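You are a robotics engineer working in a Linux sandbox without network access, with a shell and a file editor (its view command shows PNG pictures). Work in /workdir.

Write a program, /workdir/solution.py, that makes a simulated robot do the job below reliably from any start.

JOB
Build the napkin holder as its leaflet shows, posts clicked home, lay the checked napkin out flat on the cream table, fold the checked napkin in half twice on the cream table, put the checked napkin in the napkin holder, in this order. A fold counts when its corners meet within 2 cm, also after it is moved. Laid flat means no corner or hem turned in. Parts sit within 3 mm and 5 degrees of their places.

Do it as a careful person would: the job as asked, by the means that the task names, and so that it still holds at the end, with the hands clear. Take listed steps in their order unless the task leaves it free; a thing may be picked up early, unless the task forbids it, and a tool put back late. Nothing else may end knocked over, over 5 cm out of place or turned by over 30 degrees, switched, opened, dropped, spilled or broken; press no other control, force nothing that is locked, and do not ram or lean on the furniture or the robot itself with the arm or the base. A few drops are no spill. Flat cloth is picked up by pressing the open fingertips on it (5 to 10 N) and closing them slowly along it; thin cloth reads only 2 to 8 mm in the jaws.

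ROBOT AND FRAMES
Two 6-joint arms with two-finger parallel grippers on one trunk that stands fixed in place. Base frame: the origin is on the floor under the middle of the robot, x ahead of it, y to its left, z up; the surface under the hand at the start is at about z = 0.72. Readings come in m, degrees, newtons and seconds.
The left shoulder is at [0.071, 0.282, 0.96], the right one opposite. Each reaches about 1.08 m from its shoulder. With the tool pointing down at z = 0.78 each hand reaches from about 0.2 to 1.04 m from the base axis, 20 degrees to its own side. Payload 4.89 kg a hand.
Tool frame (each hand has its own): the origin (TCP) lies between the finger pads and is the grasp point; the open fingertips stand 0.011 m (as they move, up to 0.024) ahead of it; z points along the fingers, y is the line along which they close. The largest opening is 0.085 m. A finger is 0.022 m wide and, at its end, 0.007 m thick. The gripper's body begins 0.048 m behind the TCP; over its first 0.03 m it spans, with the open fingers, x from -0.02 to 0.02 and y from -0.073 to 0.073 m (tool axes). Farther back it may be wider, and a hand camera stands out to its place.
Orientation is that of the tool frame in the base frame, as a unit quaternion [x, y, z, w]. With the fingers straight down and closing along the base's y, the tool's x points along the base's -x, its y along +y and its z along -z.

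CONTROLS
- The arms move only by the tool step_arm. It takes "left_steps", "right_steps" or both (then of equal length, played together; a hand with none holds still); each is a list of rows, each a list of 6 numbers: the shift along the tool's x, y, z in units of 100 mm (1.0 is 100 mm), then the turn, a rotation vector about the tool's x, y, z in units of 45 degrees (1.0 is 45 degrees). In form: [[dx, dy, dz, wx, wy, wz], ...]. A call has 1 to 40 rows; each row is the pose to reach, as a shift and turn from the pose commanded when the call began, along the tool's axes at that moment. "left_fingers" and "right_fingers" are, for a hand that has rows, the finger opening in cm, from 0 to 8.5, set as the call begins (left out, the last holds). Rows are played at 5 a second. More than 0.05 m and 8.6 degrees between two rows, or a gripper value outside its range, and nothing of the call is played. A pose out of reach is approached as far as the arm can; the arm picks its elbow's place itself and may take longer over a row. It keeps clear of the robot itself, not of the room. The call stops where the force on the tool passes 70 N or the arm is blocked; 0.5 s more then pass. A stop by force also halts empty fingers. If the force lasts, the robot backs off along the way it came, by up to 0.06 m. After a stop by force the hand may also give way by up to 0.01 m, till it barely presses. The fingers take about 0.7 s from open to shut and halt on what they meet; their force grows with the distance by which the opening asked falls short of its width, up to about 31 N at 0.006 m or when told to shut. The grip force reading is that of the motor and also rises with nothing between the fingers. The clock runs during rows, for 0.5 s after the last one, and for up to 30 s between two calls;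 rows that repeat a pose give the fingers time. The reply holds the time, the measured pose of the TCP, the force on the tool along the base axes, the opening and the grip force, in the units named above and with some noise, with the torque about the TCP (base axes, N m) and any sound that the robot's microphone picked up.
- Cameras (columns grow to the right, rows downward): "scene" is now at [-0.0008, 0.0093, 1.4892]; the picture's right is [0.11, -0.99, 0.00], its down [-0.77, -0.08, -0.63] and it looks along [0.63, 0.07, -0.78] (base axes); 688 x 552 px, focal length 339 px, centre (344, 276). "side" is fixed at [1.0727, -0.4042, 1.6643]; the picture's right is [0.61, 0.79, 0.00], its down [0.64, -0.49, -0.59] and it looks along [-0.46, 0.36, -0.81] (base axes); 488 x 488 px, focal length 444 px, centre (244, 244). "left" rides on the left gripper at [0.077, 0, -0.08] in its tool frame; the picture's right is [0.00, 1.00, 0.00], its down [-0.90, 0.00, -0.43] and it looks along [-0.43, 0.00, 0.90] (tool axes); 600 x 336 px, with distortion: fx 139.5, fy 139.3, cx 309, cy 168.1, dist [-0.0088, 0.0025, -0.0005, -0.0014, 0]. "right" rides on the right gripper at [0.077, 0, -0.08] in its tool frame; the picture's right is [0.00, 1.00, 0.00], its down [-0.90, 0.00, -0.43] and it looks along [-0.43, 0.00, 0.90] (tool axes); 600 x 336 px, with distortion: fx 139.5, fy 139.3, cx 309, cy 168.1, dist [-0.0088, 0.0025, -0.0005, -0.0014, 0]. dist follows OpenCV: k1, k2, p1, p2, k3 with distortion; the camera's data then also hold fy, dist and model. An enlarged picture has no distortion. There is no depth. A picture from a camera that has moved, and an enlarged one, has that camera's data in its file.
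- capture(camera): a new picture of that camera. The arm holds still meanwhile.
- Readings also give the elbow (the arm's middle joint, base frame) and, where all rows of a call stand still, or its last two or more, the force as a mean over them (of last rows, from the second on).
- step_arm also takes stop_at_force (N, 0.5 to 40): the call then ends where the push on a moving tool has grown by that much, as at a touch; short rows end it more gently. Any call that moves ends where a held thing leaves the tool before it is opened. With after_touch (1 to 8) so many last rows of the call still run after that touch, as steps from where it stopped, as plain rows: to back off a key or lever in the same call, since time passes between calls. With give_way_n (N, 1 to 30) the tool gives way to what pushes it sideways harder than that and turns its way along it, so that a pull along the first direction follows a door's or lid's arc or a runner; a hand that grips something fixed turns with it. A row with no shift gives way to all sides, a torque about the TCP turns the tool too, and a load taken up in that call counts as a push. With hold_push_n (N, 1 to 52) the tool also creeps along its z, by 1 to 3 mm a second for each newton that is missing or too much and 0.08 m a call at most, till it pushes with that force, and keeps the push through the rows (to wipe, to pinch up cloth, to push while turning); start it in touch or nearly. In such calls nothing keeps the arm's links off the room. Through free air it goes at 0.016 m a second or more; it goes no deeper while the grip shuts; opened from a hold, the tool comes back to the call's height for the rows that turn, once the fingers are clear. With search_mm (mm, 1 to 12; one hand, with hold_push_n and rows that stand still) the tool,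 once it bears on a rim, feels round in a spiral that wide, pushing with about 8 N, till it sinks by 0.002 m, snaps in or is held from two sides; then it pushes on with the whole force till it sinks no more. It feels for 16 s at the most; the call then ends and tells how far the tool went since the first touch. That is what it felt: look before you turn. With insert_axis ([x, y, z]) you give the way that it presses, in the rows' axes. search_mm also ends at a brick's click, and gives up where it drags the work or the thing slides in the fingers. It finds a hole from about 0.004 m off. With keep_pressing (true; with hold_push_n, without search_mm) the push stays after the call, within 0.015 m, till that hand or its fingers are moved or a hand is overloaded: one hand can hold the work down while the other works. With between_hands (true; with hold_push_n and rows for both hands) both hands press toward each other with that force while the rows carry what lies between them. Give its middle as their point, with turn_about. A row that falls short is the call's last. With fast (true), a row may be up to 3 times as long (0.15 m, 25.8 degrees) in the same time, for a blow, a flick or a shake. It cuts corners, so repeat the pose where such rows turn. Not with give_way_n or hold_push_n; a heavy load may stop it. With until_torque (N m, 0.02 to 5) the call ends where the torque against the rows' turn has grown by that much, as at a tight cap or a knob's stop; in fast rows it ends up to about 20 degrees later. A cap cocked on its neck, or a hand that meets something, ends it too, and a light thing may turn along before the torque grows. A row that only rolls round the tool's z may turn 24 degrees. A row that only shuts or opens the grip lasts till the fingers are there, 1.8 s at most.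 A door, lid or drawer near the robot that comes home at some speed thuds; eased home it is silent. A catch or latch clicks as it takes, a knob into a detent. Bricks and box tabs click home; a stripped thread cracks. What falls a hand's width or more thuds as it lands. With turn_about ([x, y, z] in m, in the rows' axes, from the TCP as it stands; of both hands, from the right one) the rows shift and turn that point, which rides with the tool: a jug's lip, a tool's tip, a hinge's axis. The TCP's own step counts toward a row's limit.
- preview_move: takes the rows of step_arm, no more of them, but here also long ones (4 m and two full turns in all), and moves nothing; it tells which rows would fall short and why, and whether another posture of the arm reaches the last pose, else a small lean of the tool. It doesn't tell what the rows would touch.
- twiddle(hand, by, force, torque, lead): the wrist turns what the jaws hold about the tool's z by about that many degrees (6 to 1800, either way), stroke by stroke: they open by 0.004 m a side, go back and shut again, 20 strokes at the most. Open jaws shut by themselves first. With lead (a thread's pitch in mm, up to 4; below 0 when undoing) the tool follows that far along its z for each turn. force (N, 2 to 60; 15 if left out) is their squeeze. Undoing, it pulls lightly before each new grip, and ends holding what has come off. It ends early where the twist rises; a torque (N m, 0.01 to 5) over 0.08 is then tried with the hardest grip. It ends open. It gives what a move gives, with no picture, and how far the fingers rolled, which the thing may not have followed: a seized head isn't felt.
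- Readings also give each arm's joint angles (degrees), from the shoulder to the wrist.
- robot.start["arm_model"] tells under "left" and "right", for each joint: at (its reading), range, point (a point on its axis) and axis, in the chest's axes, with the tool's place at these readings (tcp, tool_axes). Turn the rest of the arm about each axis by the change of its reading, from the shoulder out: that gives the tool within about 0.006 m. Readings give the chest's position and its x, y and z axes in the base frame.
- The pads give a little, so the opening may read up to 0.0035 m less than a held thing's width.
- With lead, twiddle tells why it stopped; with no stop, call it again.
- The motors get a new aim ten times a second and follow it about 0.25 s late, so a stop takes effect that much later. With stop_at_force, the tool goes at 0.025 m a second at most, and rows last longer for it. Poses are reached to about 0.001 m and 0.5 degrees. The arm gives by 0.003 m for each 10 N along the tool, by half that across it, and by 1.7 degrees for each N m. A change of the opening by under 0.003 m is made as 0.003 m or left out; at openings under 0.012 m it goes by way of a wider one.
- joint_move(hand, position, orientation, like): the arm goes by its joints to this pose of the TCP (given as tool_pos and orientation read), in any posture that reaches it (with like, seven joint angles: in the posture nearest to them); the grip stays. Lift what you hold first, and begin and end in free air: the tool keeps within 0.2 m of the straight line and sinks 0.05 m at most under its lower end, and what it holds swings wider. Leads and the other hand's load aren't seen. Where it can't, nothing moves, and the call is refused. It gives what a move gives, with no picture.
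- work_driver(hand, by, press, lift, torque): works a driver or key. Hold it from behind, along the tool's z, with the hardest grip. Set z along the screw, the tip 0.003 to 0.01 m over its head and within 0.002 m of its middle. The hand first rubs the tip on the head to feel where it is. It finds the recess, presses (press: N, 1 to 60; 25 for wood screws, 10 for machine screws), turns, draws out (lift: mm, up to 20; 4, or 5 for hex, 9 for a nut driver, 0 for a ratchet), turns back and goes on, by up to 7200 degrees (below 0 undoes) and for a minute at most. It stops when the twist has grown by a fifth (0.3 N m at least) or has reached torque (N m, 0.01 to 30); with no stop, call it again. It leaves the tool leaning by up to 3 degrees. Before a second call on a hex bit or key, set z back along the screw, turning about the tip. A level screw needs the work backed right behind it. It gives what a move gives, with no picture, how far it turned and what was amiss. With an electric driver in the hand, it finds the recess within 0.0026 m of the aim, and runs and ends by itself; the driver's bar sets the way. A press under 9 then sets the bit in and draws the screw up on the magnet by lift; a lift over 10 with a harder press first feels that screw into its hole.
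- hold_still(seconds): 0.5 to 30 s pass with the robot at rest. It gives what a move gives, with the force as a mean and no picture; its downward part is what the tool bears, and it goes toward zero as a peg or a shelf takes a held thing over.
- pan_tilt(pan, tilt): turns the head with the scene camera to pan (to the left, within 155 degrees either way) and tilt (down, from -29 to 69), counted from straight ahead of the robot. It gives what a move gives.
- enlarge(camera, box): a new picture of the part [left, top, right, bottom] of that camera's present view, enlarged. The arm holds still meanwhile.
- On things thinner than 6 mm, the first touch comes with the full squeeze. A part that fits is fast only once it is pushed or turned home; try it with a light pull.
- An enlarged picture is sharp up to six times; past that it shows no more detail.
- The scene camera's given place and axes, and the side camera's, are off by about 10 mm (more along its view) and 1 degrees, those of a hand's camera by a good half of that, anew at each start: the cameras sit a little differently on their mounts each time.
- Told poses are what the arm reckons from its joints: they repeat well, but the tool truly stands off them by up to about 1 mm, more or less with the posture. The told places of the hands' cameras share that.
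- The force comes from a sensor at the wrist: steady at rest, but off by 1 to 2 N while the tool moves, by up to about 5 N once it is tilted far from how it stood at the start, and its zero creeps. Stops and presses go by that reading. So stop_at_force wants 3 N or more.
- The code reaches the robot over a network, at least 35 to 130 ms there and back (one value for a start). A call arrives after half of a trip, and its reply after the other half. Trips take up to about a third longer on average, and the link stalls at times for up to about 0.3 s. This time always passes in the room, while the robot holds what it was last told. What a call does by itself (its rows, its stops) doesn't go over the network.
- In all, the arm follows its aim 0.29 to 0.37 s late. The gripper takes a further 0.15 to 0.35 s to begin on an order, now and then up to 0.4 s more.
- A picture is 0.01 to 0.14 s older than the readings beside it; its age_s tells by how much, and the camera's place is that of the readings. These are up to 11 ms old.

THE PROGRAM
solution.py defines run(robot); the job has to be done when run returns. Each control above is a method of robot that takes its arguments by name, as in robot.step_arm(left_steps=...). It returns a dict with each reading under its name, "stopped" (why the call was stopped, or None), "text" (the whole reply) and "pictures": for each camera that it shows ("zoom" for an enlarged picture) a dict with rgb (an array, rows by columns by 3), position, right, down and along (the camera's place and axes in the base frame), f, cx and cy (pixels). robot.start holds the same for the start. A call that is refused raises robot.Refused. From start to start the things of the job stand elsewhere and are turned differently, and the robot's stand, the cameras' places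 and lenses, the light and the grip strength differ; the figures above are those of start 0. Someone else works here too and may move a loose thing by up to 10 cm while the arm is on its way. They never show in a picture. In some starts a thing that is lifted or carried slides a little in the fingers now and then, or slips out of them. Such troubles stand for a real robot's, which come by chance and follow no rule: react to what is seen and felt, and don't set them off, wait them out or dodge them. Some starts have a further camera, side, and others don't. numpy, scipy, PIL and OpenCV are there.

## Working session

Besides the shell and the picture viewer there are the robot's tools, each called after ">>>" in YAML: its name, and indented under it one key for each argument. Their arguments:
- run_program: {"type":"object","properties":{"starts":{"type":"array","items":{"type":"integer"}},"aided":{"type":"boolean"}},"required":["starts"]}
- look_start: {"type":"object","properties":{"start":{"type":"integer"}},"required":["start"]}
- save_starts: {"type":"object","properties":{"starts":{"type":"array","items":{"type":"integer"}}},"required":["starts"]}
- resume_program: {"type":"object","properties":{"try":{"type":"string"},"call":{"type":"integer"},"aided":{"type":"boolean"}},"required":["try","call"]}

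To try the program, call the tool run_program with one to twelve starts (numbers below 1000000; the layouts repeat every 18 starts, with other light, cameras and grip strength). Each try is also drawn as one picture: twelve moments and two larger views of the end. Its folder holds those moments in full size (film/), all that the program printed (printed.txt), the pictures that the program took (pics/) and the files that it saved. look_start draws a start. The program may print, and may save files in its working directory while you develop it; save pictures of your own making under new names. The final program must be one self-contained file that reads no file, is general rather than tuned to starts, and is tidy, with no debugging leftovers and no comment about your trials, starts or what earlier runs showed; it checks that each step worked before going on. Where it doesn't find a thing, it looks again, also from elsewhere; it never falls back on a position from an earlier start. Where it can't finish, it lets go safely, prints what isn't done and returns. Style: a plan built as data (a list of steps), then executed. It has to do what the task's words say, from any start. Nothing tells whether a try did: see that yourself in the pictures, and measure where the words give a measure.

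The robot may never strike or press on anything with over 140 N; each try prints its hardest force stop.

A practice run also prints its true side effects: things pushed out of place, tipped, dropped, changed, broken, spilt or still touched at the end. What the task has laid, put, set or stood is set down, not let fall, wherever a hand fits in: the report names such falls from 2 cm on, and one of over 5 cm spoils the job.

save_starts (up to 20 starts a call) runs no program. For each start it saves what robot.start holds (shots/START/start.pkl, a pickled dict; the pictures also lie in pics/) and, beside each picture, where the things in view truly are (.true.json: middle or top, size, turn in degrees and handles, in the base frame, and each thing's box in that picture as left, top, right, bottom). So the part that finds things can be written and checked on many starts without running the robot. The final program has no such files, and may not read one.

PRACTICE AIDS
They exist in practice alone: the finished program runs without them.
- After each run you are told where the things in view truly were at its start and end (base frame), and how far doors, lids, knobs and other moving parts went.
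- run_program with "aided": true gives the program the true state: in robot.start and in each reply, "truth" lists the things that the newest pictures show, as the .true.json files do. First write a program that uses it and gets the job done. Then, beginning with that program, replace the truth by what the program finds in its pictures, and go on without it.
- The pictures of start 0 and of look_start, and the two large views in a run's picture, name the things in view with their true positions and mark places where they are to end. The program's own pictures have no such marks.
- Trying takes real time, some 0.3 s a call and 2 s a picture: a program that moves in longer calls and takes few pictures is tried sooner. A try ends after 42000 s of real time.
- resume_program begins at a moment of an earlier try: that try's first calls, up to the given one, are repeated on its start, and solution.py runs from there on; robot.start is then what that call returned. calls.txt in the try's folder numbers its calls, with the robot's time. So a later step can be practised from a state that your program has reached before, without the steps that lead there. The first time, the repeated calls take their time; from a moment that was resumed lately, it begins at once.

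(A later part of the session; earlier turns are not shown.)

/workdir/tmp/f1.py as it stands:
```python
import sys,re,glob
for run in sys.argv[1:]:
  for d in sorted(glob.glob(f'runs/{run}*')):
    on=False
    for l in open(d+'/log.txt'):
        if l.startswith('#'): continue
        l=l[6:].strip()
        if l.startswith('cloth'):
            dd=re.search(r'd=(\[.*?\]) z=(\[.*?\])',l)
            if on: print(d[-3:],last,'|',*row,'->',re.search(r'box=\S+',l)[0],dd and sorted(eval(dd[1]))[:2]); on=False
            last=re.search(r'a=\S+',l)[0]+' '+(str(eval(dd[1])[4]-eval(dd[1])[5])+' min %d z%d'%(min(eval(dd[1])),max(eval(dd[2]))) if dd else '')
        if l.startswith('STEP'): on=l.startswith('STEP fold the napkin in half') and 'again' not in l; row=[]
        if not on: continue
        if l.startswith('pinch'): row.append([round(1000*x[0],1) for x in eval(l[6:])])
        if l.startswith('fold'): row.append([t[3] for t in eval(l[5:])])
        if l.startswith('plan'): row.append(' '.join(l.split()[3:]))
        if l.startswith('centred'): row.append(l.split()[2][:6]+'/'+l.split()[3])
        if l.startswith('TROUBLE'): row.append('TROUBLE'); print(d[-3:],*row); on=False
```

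View /workdir/tmp/k.png

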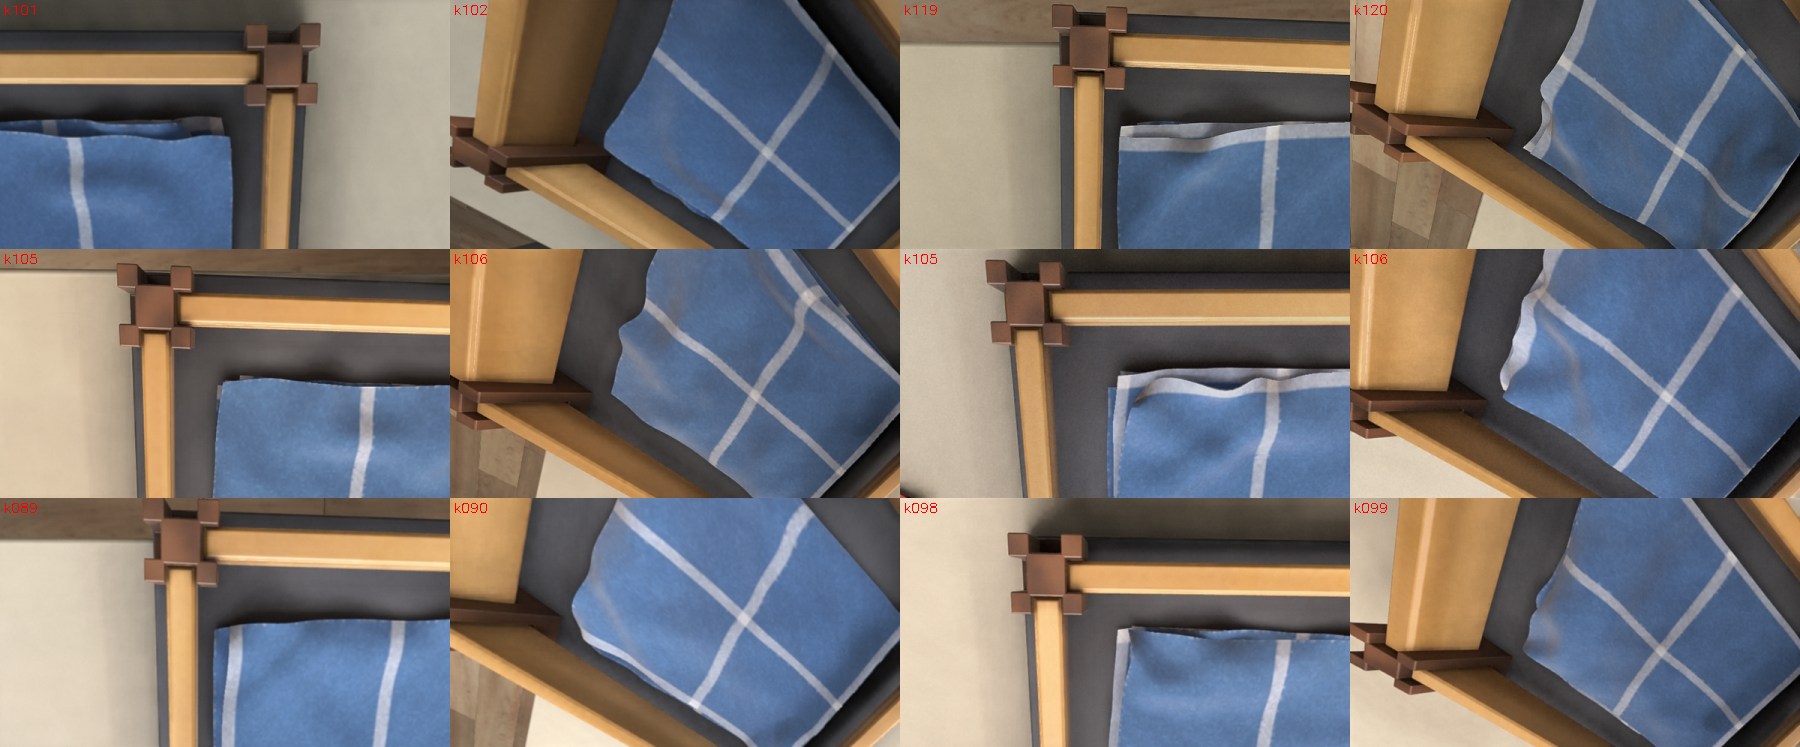

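```bash
cd /workdir; cat tmp/fs.py | head -40; python3 tmp/fs.py 077; python3 tmp/fs.py 076; python3 tmp/f1.py 077 2>&1 | tail -30
```

```text
"corner places through fold 2 and stow, relative to the held line; layers ordered"
import sys,re,glob,numpy as np,pickle
for run in sys.argv[1:]:
  for d in sorted(glob.glob(f'runs/{run}*')):
    on=False; P={}; seen=set()
    for l in open(d+'/log.txt'):
        if l.startswith('#'):
            for h,v in re.findall(r'\| ([lr]) (\[[^\]]*\])',l): P[h]=np.array(eval(v))
            n=l.split()[0]; continue
        l=l[6:].strip()
        if l.startswith('STEP'):
            on=re.search('half again|put the',l); seen=set()
            if on: print(d[5:],on[0])
        if not on: continue
        m=re.match(r'(\w+) o \S+ (\[\[.*?\]\])',l)
        if m and m[1] not in seen and m[1]!='tent': seen.add(m[1]); tag=m[1]; c=np.array(eval(m[2]))
        elif l.startswith('cloth'):
            k=int(l.split()[1]); t=pickle.load(open(f'{d}/d{k:03d}_state.pk','rb'))['truth']; tag=f'c{k}'; c=(np.array(t['own_corners'])-(0,0,.72))*1000
        else: continue
        if np.ptp(c[:,:2],axis=0).max()>200: o=c.mean(0)*(1,1,0)
        elif tag[0]=='c': o=c.mean(0)*(1,1,0)
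        else: o=(P['l']+P['r'])*500*(1,1,0)
        print(f'   {tag:5s}{n:5s}',' '.join('(%4d %4d %3d)'%tuple(np.round(x-o)) for x in c))
077_start144 half again
   shut #685  ( 146   -4   1) (-151   12   1) (-144   -4   3) ( 148   -4   9)
   hang #689  (   0  -75  35) (  -6  -71  33) ( -18  -80  41) (  12  -82  39)
   down #692  (-166  -77   3) (-168  -72   2) (-163  -80   7) (-152  -83   1)
   loose#694  (-166  -77   3) (-168  -72   2) (-163  -80   7) (-152  -83   1)
077_start144 put the
   shut #698  (-166  -77   3) (-169  -72   2) (-163  -80   7) (-152  -84   1)
   hang #701  (  -5  -84  69) ( -18  -76  69) ( -33  -84  77) (   7  -85  72)
   in   #705  (-149  -74  15) (-152  -66  15) (-149  -75  18) (-147  -77  13)
077_start145 half again
   thin #538  (-156   21   5) (-142   -7   2) ( 151   -7   3) ( 147   -8   1)
   shut #552  (-156   17   5) (-140   -9   2) ( 150   -4   3) ( 146   -5   1)
   hang #556  ( -32   46   3) (  -6  -83  39) (  13  -67  38) (  65   32   1)
   down #559  (-203   90   4) (-156  -84   2) (-157  -60   1) (-126   48   1)
   loose#561  (-201   94   5) (-156  -84   2) (-157  -58   1) (-124   48   0)
077_start145 put the
   shut #568  (-201   94   5) (-156  -85   2) (-157  -59   1) (-124   48   1)
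   hang #571  ( -18  105  12) ( -20 -112  66) ( -13 -107  67) (  51  115  32)
   in   #575  ( -41  125  34) (   2 -118  13) (   2 -106  13) (  37  100  51)
077_start146 half again
   shut #944  (-148   -7   7) (-144   -8   7) ( 146    7  12) ( 147    8   7)
   hang #948  ( -19  -70  37) ( -13  -89  47) (  19  -80  48) (  13  -80  44)
   down #951  (-156  -80   8) (-150  -89   9) (-135  -85   1) (-148  -80   1)
   loose#953  (-157  -80   8) (-152  -89   9) (-136  -85   1) (-149  -80   1)
077_start146 put the
   shut #960  (-154  -84   9) (-144  -95   7) (-136  -85   1) (-150  -80   1)
   hang #963  ( -10  -92  73) (  -8  -98  81) (  17  -91  79) (  16  -84  75)
   in   #967  (-145  -93  22) (-140  -94  22) (-133  -93  13) (-146  -85  13)
077_start147 half again
   thin #560  ( 151    4   1) ( 159    6   1) (-164    0   3) (-147  -10   1)
   shut #574  ( 144    8   1) ( 156   14   1) (-154  -10   2) (-146  -12   1)
   hang #578  (   8  -82  38) (  47   17   1) ( -14   -5   5) (   8  -65  40)
   down #581  (-155  -91   3) (-150   30   0) (-196    0   1) (-159  -76   1)
   loose#583  (-155  -91   3) (-150   30   0) (-197    0   1) (-159  -76   1)
077_start147 put the
   shut #587  (-155  -91   3) (-150   30   0) (-197    0   1) (-159  -76   1)
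   hang #590  ( -28 -114  68) (  19  119  28) (  36  107  45) ( -27 -112  69)
   in   #594  (  26 -101  28) (  -5  126  49) ( -31   84  70) (  11 -108  21)
077_start148 half again
   shut #844  ( 148    2   2) ( 142    3   2) (-152    7  12) (-138  -12   1)
   hang #848  (   6   83  33) (  14   87  46) (  -9   89  39) (   5   65  47)
   down #851  (-160   84   1) (-133   90   6) (-166   83   9) (-152   64   2)
   loose#853  (-160   84   1) (-133   90   6) (-166   83   9) (-152   64   2)
077_start148 put the
   shut #857  (-160   84   1) (-133   90   6) (-162   86   9) (-151   65   2)
   hang #860  (   3   92  64) (  22   87  78) ( -18   97  76) (   1   74  82)
   in   #864  (-156   83  13) (-142   88  13) (-147   88  26) (-139   65  15)
077_start149 half again
   shut #552  ( 152    3   1) (-151   -5   1) (-149    5   2) ( 147   -3   6)
   hang #556  (   6  -77  35) (  -4  -81  33) (  -5  -66  41) (  15  -83  43)
   down #559  (-165  -80   1) (-165  -86   2) (-159  -73   4) (-152  -89   1)
   loose#561  (-165  -80   1) (-165  -85   2) (-159  -73   4) (-152  -89   1)
077_start149 put the
   shut #565  (-165  -80   1) (-165  -85   2) (-160  -72   4) (-152  -89   1)
   hang #568  (  -2  -77  56) ( -10  -74  58) ( -10  -62  65) (   8  -79  64)
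   in   #572  (-155  -84  14) (-155  -83  15) (-149  -71  16) (-141  -90  13)
077_start149 half again
   thin #928  (-146   -6   7) ( 141    3  11) ( 151    3   1) (-147   -1   1)
   shut #942  (-139    6   8) ( 131   -6   9) ( 144   -8   1) (-135    8   1)
   hang #946  ( -12  -90  38) (  18  -74  38) (   2  -90  44) (  -3  -76  37)
   down #949  (-164  -84   8) (-154  -72   1) (-152  -83   1) (-163  -74   1)
   loose#951  (-164  -84   7) (-154  -72   1) (-153  -83   1) (-163  -74   1)
077_start149 put the
   shut #958  (-163  -82   9) (-154  -72   1) (-153  -83   2) (-163  -73   1)
   hang #961  ( -12  -85  71) (  12  -75  69) (  -8  -97  79) (  -5  -72  69)
   in   #965  (-155  -75  21) (-148  -74  13) (-144  -84  15) (-155  -65  13)
077_start150 half again
   shut #508  (-141    4  13) ( 148   -8   6) ( 146   -8   1) (-152   11   1)
   hang #512  ( -11  -84  49) (  19  -90  45) (   9  -94  46) (   2  -58  24)
   down #515  (-158  -83  13) (-158  -94   1) (-155  -95   8) (-180  -58   1)
   loose#517  (-158  -83  13) (-158  -94   1) (-155  -95   8) (-180  -58   1)
077_start150 put the
   shut #521  (-157  -83  13) (-158  -94   1) (-155  -95   8) (-180  -59   1)
   hang #524  ( -24  -83  75) (   5  -93  73) ( -17  -96  77) ( -12  -58  53)
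   in   #528  (-144  -78  23) (-142  -87  13) (-138  -90  20) (-164  -52  14)
077_start151 half again
   shut #771  ( 150   -1   1) (-144    1   1) (-144   -1   4) ( 139    2  14)
   hang #775  (   8  -83  39) (   7  -75  39) (   3  -83  44) (  23  -79  48)
   down #778  (-163  -80   1) (-164  -77   2) (-162  -81   2) (-161  -81   1)
   loose#780  (-163  -80   1) (-165  -77   2) (-163  -81   3) (-161  -81   1)
077_start151 put the
   shut #784  (-164  -80   1) (-166  -77   2) (-164  -81   3) (-162  -81   1)
   hang #787  (  -4  -86  69) (  -5  -78  72) (  -7  -82  74) (  11  -77  70)
   in   #791  (-154  -77  14) (-155  -70  14) (-154  -72  17) (-151  -77  13)
077_start152 half again
   thin #479  ( 142   -2   1) ( 156   16   1) (-149   -4   1) (-149  -10   4)
   shut #486  ( 139  -12   1) ( 157   12   1) (-148    2   1) (-148   -3   4)
   hang #490  (  11  -77  46) (   4  -60  37) (  -9  -68  36) ( -13  -87  50)
   down #493  (-153  -81   1) (-167  -59   1) (-166  -70   1) (-163  -80   3)
   loose#495  (-153  -82   1) (-167  -60   1) (-166  -70   1) (-164  -80   3)
077_start152 put the
   shut #502  (-153  -81   1) (-167  -59   1) (-165  -70   1) (-162  -78   4)
   hang #505  (   9  -87  73) (   0  -72  66) ( -10  -72  68) ( -15  -79  71)
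   in   #509  (-140  -87  13) (-151  -71  13) (-150  -72  15) (-150  -74  17)
077_start152 half again
   thin #800  (-152    0   1) ( 149    2   5) ( 154   -2   1) (-151   -1   1)
   shut #814  (-149    2   1) ( 148   -1   5) ( 153   -6   1) (-153    4   1)
   hang #818  (  -4  -73  35) (   9  -71  36) (  60   20   1) ( -64   44   1)
   down #821  (-165  -75   4) (-165  -71   1) (-117   71   1) (-195   36   5)
   loose#823  (-165  -74   4) (-165  -70   1) (-117   72   1) (-196   37   5)
077_start152 put the
   shut #827  (-166  -74   4) (-165  -70   1) (-117   72   1) (-196   37   5)
   hang #830  (  -6  -74  64) (   4  -71  65) (  19  126   1) ( -17   58   1)
   in   #834  (-148  -76  16) (-147  -74  13) (-216  114  61) (-186   27  56)
077_start153 half again
   shut #525  (-150   -1   1) (-150    1   2) ( 148    0  16) ( 152    1  12)
   hang #529  ( -18  -74  36) ( -17  -79  38) (  12  -78  40) (   9  -72  37)
   down #532  (-168  -75   2) (-169  -74   3) (-159  -75   1) (-168  -71   1)
   loose#534  (-168  -75   2) (-169  -74   3) (-159  -75   1) (-168  -71   1)
077_start153 put the
   shut #538  (-168  -74   2) (-169  -73   3) (-158  -74   1) (-168  -70   1)
   hang #541  ( -14  -66  59) ( -13  -72  60) (  11  -73  65) (   5  -67  59)
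   in   #545  (-153  -62  18) (-154  -61  18) (-146  -68  13) (-152  -63  14)
077_start153 half again
   thin #877  (-152   -7   3) (-138   -1   2) ( 144    5  20) ( 146    2  14)
   shut #884  (-152   -6   2) (-137    2   2) ( 144    4  17) ( 146    0  13)
   hang #888  ( -13  -69  36) (  -8  -64  53) (  28  -71  39) (  20  -54  37)
   down #891  (-165  -69   5) (-160  -68   8) (-157  -76   1) (-168  -66   3)
   loose#893  (-165  -69   5) (-160  -68   8) (-157  -76   1) (-168  -66   3)
077_start153 put the
   shut #897  (-165  -69   5) (-160  -68   8) (-158  -75   1) (-168  -66   3)
   hang #900  ( -18  -73  66) ( -14  -69  81) (   8  -78  69) (   2  -70  66)
   in   #904  (-150  -74  19) (-138  -65  21) (-144  -79  13) (-152  -73  15)
077_start154 half again
   thin #533  (-146    3   5) (-141    1   7) ( 131   -9   3) ( 157    4   1)
   shut #540  (-143    5   5) (-138    3   7) ( 131  -10   1) ( 151    1   1)
   hang #544  ( -14  -79  33) ( -19  -81  37) (   6 -100  72) (   8  -75  40)
   down #547  (-160  -85   3) (-160  -82   7) (-114 -107   4) (-154  -76   2)
   loose#549  (-159  -87   4) (-159  -84   7) (-113 -108   5) (-154  -77   2)
077_start154 put the
   shut #556  (-159  -86   3) (-159  -83   6) (-113 -108   5) (-154  -77   2)
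   hang #559  ( -17  -87  67) ( -21  -88  71) ( -18 -102  93) ( -14  -86  74)
   in   #563  (-155  -81  16) (-154  -76  20) (-129 -102  17) (-149  -81  15)
077_start155 half again
   thin #581  ( 148    0   9) ( 153    6   1) (-156    0   1) (-145   -6   2)
   shut #595  ( 145    0   9) ( 150    7   1) (-150   -3   1) (-144   -5   2)
   hang #599  (  23  -92  43) (  10  -87  42) (  -5  -98  45) (  -5  -88  41)
   down #602  (-144  -96   1) (-152  -87   2) (-152  -97   2) (-154  -91   4)
   loose#604  (-144  -96   1) (-152  -87   2) (-152  -97   2) (-154  -91   4)
077_start155 put the
   shut #608  (-144  -96   1) (-152  -88   2) (-152  -98   2) (-154  -92   4)
   hang #611  (  20  -96  70) (  14  -90  72) (   3  -99  74) (   2  -91  71)
   in   #615  (-140  -92  13) (-142  -88  14) (-143  -93  15) (-144  -85  18)
077_start155 half again
   thin #879  ( 152    2   1) (-150   -2   1) (-149   -1   3) ( 146    1   1)
   shut #893  ( 154    6   1) (-150   -6   1) (-150   -5   4) ( 144    4   1)
   hang #897  (  63   25   1) ( -54   33   1) (  -5  -77  36) (   9  -82  42)
   down #900  (-190   29 -52) (-210   54 -30) (-163  -77   8) (-161  -79   7)
   loose#902  (-190   29 -52) (-209   53 -32) (-163  -77   8) (-161  -79   7)
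077_start155 put the
   shut #906  (-188   29 -53) (-207   54 -34) (-164  -76   7) (-161  -79   7)
   hang #909  (  64  101  37) (  -7   97  16) ( -30 -102  56) ( -27  -95  60)
   in   #913  (  52  114  70) ( -55   62  63) (   0  -95  17) (   2  -80  16)
076_start132 half again
   shut #507  (-151   -2   1) (-150   -5   1) ( 150    3   4) ( 152    3   1)
   hang #511  (   4  -83  33) (  -1  -87  38) (  27  -82  40) (   9  -76  38)
   down #514  (-165  -80   1) (-163  -83   1) (-145  -79   1) (-159  -67   2)
   loose#516  (-165  -80   1) (-163  -83   1) (-145  -79   1) (-159  -67   2)
076_start132 put the
   shut #520  (-164  -80   1) (-160  -83   2) (-146  -80   1) (-160  -68   1)
   hang #523  (   7  -82  67) (   0  -85  73) (  22  -90  81) (   5  -72  67)
   in   #527  (-140  -89  13) (-137  -92  14) (-117  -99  13) (-140  -79  13)
   c82  #534  (  -6    1  13) (  -4   -2  14) (  16   -9  13) (  -6   11  13)
076_start133 half again
   shut #509  (-142  -10   1) (-152   -4   2) ( 144    6   7) ( 150    7   7)
   hang #513  (  -4  -91  47) ( -24  -83  43) (   9  -84  38) (  13  -74  22)
   down #516  (-147  -94   3) (-155  -88   6) (-153  -88   1) (-171  -78   1)
   loose#518  (-148  -94   3) (-156  -88   5) (-154  -88   1) (-172  -79   1)
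076_start133 put the
   shut #522  (-147  -95   3) (-155  -89   5) (-153  -89   1) (-171  -80   1)
   hang #525  (   7  -95  75) ( -22  -86  68) (  15  -87  64) (  17  -77  47)
   in   #529  (-139  -97  13) (-146  -91  17) (-143  -90  13) (-164  -79  13)
   c88  #536  (   9   -8  13) (   2   -2  17) (   5    0  13) ( -16   10  13)
076_start134 half again
   shut #501  ( 152    3   2) ( 150    4   3) (-149   -3   4) (-153   -3   3)
   hang #505  (   9   78  27) (   7   92  47) (  -2   95  55) (   0   77  30)
   down #508  (-171   80   1) (-151   92   1) (-152   94   1) (-166   82   7)
   loose#510  (-171   80   1) (-151   92   1) (-152   94   1) (-167   82   6)
076_start134 put the
   shut #514  (-171   80   1) (-151   92   1) (-152   94   1) (-167   82   6)
   hang #517  (  -1   81  56) (  -1   92  79) ( -10   97  83) (  -6   78  63)
   in   #521  (-159   79  13) (-139   90  13) (-141   89  13) (-154   79  16)
   c86  #528  ( -11   -6  13) (   9    6  13) (   7    5  13) (  -6   -5  16)
076_start135 half again
   shut #875  (-152   -7  12) ( 140   10  11) ( 162    4   3) (-150   -8   7)
   hang #879  ( -21  -91  42) (  10  -74  45) (  69   81   1) ( -79   41   2)
   down #882  (   5  -98   4) (   8  -74   1) (  18  114   1) ( -31   58   1)
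   loose#884  (   5  -98   4) (   8  -74   1) (  18  114   1) ( -31   58   1)
076_start135 put the
   shut #888  (   4  -98   4) (   8  -74   1) (  18  114   1) ( -30   58   1)
   hang #891  ( -29 -100  68) (  -4  -89  72) (  51  132   1) ( -17   58   1)
   in   #895  (  11  -88  23) (  12  -80  13) ( -46  138  55) (  24   30  42)
   c96  #902  (  10  -91  22) (  12  -82  13) ( -40  142  58) (  18   30  48)
076_start136 half again
   shut #506  (-155   -3   1) ( 161    0   1) ( 146    4   1) (-153   -1   1)
   hang #510  (  -5   27  10) (   2   20   6) (  21   66  38) ( -15   66  34)
   down #513  (-189   10   1) (-188  -20   1) (-128   60  13) (-158   64   1)
   loose#515  (-191   10   1) (-188  -19   1) (-146   59   1) (-162   64   1)
076_start136 put the
   shut #522  (-191   10   1) (-188  -19   1) (-146   59   1) (-161   65   1)
   hang #525  ( -15   -1  23) ( -14    0  24) (   1   66  70) (   0   64  67)
   in   #529  (-169    7  41) (-170    6  38) (-134   73  15) (-144   71  15)
   c87  #536  ( -15  -32  41) ( -16  -33  38) (  20   34  15) (  10   32  15)
076_start136 half again
   shut #746  (-152   -7   1) ( 152    4   1) ( 148    5   1) (-150   -3   2)
   hang #750  ( -14   85  33) (   3   82  34) (  10   85  42) ( -17   92  43)
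   down #753  (-164   82   4) (-160   77   1) (-147   82   2) (-161   83   5)
   loose#755  (-164   82   4) (-160   77   1) (-147   82   1) (-162   83   4)
076_start136 put the
   shut #759  (-165   83   4) (-161   78   1) (-147   83   1) (-162   85   4)
   hang #762  ( -23   93  64) ( -11   90  64) (  -7   90  72) ( -20   99  74)
   in   #766  (-154   89  17) (-152   85  14) (-138   91  14) (-147   91  17)
   c104 #773  (  -6    0  17) (  -4   -4  14) (  10    2  14) (   0    2  17)
076_start137 half again
   shut #504  (-157  -13   1) ( 145    6   5) ( 164   18   4) (-153  -12   2)
   hang #508  ( -15  -88  36) (   6  -77  38) (  19   -9   1) (   6   -4   1)
   down #511  (-165  -83   1) (-160  -84   1) (-192    2 -23) (-199    6 -12)
   loose#513  (-165  -83   1) (-160  -84   1) (-192    2 -23) (-199    6 -11)
076_start137 put the
   shut #517  (-165  -83   1) (-160  -84   1) (-191    2 -24) (-198    6 -12)
   hang #520  ( -22  -84  60) (   0  -72  63) (  45   82  56) (  33   78  50)
   in   #524  (-154  -83  19) (-147  -84  13) (-169   34  46) (-169   37  50)
   c82  #531  (   7  -59  18) (  15  -60  13) ( -11   58  44) ( -12   61  48)
076_start138 half again
   shut #648  (-156   -5   1) (-139    0  20) ( 150    2   2) ( 146    2   1)
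   hang #652  (  10  -85  36) ( -18  -88  56) (  24  -81  37) (  10  -77  39)
   down #655  (-160  -88   1) (-146  -81  22) (-149  -83   1) (-151  -77   2)
   loose#657  (-161  -89   1) (-147  -82  22) (-149  -84   1) (-152  -78   2)
076_start138 put the
   shut #661  (-161  -83   1) (-146  -77  22) (-149  -82   1) (-151  -76   1)
   hang #664  (   8  -83  67) ( -21  -75  74) (  14  -85  67) (   6  -78  70)
   in   #668  (-156  -74  14) (-144  -66  35) (-151  -78  13) (-153  -71  13)
   c101 #675  (  -5   -2  14) (   7    5  35) (   0   -5  13) (  -2    1  13)
076_start140 half again
   shut #532  ( 148    1   7) (-149    4  13) (-155   -1   1) ( 155   -4   1)
   hang #536  (   5   61  35) ( -10   70  38) ( -44  -15   1) (  50  -16   1)
   down #539  (-166   65   1) (-159   76  10) (-229  -37   2) (-144  -22   0)
   loose#541  (-166   64   1) (-160   76  10) (-229  -37   2) (-144  -22   0)
076_start140 put the
   shut #545  (-166   64   1) (-160   76   9) (-229  -37   2) (-144  -22   0)
   hang #548  (  22   67  61) (  -3   63  61) (  87  -37  33) (  94  -45  36)
   in   #552  (-148   75  13) (-145   75  26) (-170  -43  13) (-120  -57  13)
   c79  #559  (  -2   62  13) (   2   62  26) ( -24  -56  13) (  26  -70  13)
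076_start140 half again
   shut #731  ( 150   -2  18) (-151    4   2) (-148    0   1) ( 148   -4  16)
   hang #735  (  14   64  28) (   7   63  28) ( -34   -6   1) (  57  -64   3)
   down #738  (-169   69   1) (-168   74   1) (-217  -24   4) (-145  -79   1)
   loose#740  (-169   69   1) (-168   74   1) (-217  -23   4) (-145  -79   1)
076_start140 put the
   shut #744  (-169   69   1) (-168   74   1) (-217  -23   4) (-145  -79   1)
   hang #747  (   9   71  59) (   4   68  58) (   4  -48   1) (  87  -74  13)
   in   #751  (-153   77  13) (-152   77  14) (-217  -59  46) (-159  -63  16)
   c92  #758  (  17   69  13) (  17   68  14) ( -44  -66  38) (   9  -72  15)
   c93  #760  (  17   69  13) (  17   68  14) ( -44  -66  38) (   9  -72  15)
076_start141 half again
   shut #519  (-152   -2   6) ( 151    3   6) ( 150    0   7) (-150   -1   6)
   hang #523  (  -8   76  35) (  11   76  35) (  16   70  37) (  -8   73  37)
   down #526  (-161   78   3) (-160   73   1) (-150   72   1) (-159   73   4)
   loose#528  (-161   78   3) (-160   73   1) (-150   72   1) (-159   74   4)
076_start141 put the
   shut #532  (-162   78   3) (-161   73   1) (-150   72   1) (-160   73   4)
   hang #535  (   0   69  60) (  17   70  62) (  16   71  65) (   0   63  64)
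   in   #539  (-145   78  17) (-144   78  13) (-134   79  13) (-143   73  17)
   c86  #546  (  -4    1  17) (  -2    1  13) (   8    2  13) (  -2   -4  18)
076_start141 half again
   shut #816  ( 150    1   2) (-154   -3   1) (-146    3  12) ( 150   -1   3)
   hang #820  (  11  -81  35) (  -3  -87  35) ( -14  -82  44) (  18  -83  38)
   down #823  (-151  -86   1) (-155  -90   8) (-149  -82  19) (-146  -88   1)
   loose#825  (-151  -86   1) (-155  -90   8) (-149  -82  19) (-146  -88   1)
076_start141 put the
   shut #829  (-149  -88   1) (-155  -92   4) (-149  -84  16) (-145  -89   1)
   hang #832  (  14  -89  72) (   3  -89  67) (  -8  -84  71) (  14  -80  68)
   in   #836  (-138  -94  13) (-144  -92  17) (-138  -85  29) (-139  -88  13)
   c103 #843  (   2   -4  13) (  -4   -2  17) (   2    5  29) (   0    1  13)
076_start142 half again
   shut #468  ( 151    1   4) ( 151    3   1) (-150   -4   6) (-153    1  14)
   hang #472  (  25  -72  35) (  19  -66  36) ( -10  -70  37) ( -13  -68  36)
   down #475  (-160  -77   1) (-162  -73   1) (-162  -78   9) (-164  -74  14)
   loose#477  (-159  -77   1) (-162  -73   1) (-162  -78   9) (-163  -74  14)
076_start142 put the
   shut #481  (-160  -77   1) (-162  -73   1) (-162  -76   9) (-164  -70  16)
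   hang #484  (  24  -73  66) (  20  -68  69) ( -12  -70  67) ( -14  -69  67)
   in   #488  (-145  -77  13) (-145  -73  15) (-149  -72  21) (-152  -66  23)
   c78  #495  (   3   -5  13) (   3   -1  15) (  -1    0  21) (  -4    6  23)
076_start142 half again
   shut #768  ( 147   -2  11) ( 150   -6   1) (-148   16  18) (-149   -8  30)
   hang #772  (  20  -74  41) (  13  -75  36) ( -16  -61  45) ( -18  -83  36)
   down #775  (-157  -79   1) (-162  -77   7) (-153  -55  21) (-164  -79  30)
   loose#777  (-157  -79   1) (-162  -77   7) (-154  -55  21) (-165  -79  30)
076_start142 put the
   shut #781  (-157  -79   1) (-162  -77   7) (-150  -52  21) (-161  -76  30)
   hang #784  (  11  -85  70) (   6  -82  68) ( -23  -60  83) ( -28  -83  71)
   in   #788  (-142  -81  13) (-145  -79  18) (-144  -76  26) (-149  -69  22)
   c95  #795  (   3   -5  13) (   0   -3  18) (   1    0  26) (  -4    7  23)
076_start143 half again
   shut #690  (-152    2   3) (-148    0  11) ( 150   -1  12) ( 150   -1   1)
   hang #694  ( -13   69  34) ( -17   70  38) (  24   78  40) (  10   69  36)
   down #697  (-162   75   8) (-158   73  13) (-148   86   1) (-161   74   6)
   loose#699  (-162   76   8) (-158   74  13) (-148   87   1) (-161   75   6)
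076_start143 put the
   shut #703  (-162   76   7) (-158   75  13) (-148   87   1) (-161   76   6)
   hang #706  (  70   -2  39) (  -2   72  70) (  19   75  69) (  66    4  43)
   in   #710  (-178    5  22) (-155   63  23) (-143   80  13) (-180   -7  24)
   c92  #717  ( -14  -30  22) (   8   28  20) (  22   45  13) ( -16  -42  24)
144 a=0.994 -7 min 324 z9 | [0, 0] 0 way 90 35 0.0026/-0.34 0.0027/-0.34 [1.9, 1.9] -> box=0.338x0.170 [10, 21]
145 a=0.991 -13 min 324 z5 | [8, 8] 0 way 90 35 0.0028/-0.41 0.0003/-0.41 [2.1, 2.1] -> box=0.335x0.171 [9, 35]
146 a=0.986 3 min 325 z10 | [8, 8] -2 way 90 35 -0.000/-0.39 0.0037/-0.39 [2.0, 1.6] -> box=0.337x0.170 [3, 4]
147 a=1.017 4 min 327 z10 | [0, 0] 2 way 90 35 0.0007/-0.42 -0.002/-0.42 [2.0, 2.0] -> box=0.342x0.170 [9, 11]
148 a=1.013 10 min 323 z17 | [0, 0] -1 way -90 35 0.0004/0.35 -0.003/0.35 [1.9, 1.9] -> box=0.341x0.170 [8, 25]
149 a=0.994 -23 min 321 z5 | [0, 0] -4 way 90 35 0.0045/-0.43 0.0047/-0.43 [2.0, 2.0] -> box=0.340x0.170 [9, 12]
149 a=0.987 16 min 328 z8 | [0, 15] 4 way 90 35 0.0025/-0.34 -0.002/-0.34 [2.0, 1.5] -> box=0.339x0.169 [11, 14]
150 a=1.000 -10 min 315 z15 | [0, 0] -2 way 90 35 -0.002/0.39 -0.000/0.39 [2.0, 2.0] -> box=0.337x0.169 [6, 16]
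151 a=0.998 -2 min 321 z16 | [0, 0] 2 way 90 35 0.0002/-0.41 0.0012/-0.41 [1.5, 1.9] -> box=0.344x0.187 [18, 52]
151 a=1.017 7 min 323 z13 | [0, 0] 3 way 90 35 -0.000/0.4 8.1327/0.4 [1.9, 1.9] -> box=0.339x0.171 [8, 16]
152 a=0.994 -10 min 326 z3 | [0, 0] -1 way 90 35 -0.004/0.37 0.0004/0.37 [2.0, 2.0] -> box=0.339x0.168 [9, 11]
152 a=0.985 4 min 320 z4 | [0, 0] 1 way 90 35 0.0016/0.38 -0.001/0.38 [2.0, 2.0] -> box=0.338x0.168 [3, 5]
153 [0, 0] -2 way 90 35 -6.080/-0.3 0.0010/-0.3 [0.0, 2.1] TROUBLE
153 a=0.999 -8 min 323 z9 | -> box=0.339x0.327 [306, 325]
153 a=0.989 -1 min 324 z10 | [0, 0] -4 way 90 35 -0.001/-0.33 0.0024/-0.33 [2.1, 2.1] -> box=0.338x0.168 [1, 6]
153 a=1.010 29 min 304 z10 | [0, 0] -4 way 90 35 0.0032/-0.38 0.0004/-0.38 [1.5, 1.5] -> box=0.337x0.170 [8, 17]
154 a=1.018 -7 min 327 z8 | [15, 15] -4 way 90 35 0.0016/-0.47 0.0013/-0.47 [1.9, 1.6] -> box=0.340x0.170 [5, 6]
155 a=0.984 20 min 320 z4 | [15, 15] 1 way 90 35 -0.005/0.43 -0.003/0.43 [2.0, 2.0] -> box=0.342x0.171 [9, 11]
155 a=0.997 5 min 319 z10 | [8, 8] -2 way 90 35 0.0016/-0.4 0.0075/-0.4 [2.0, 2.0] -> box=0.337x0.170 [3, 6]
```

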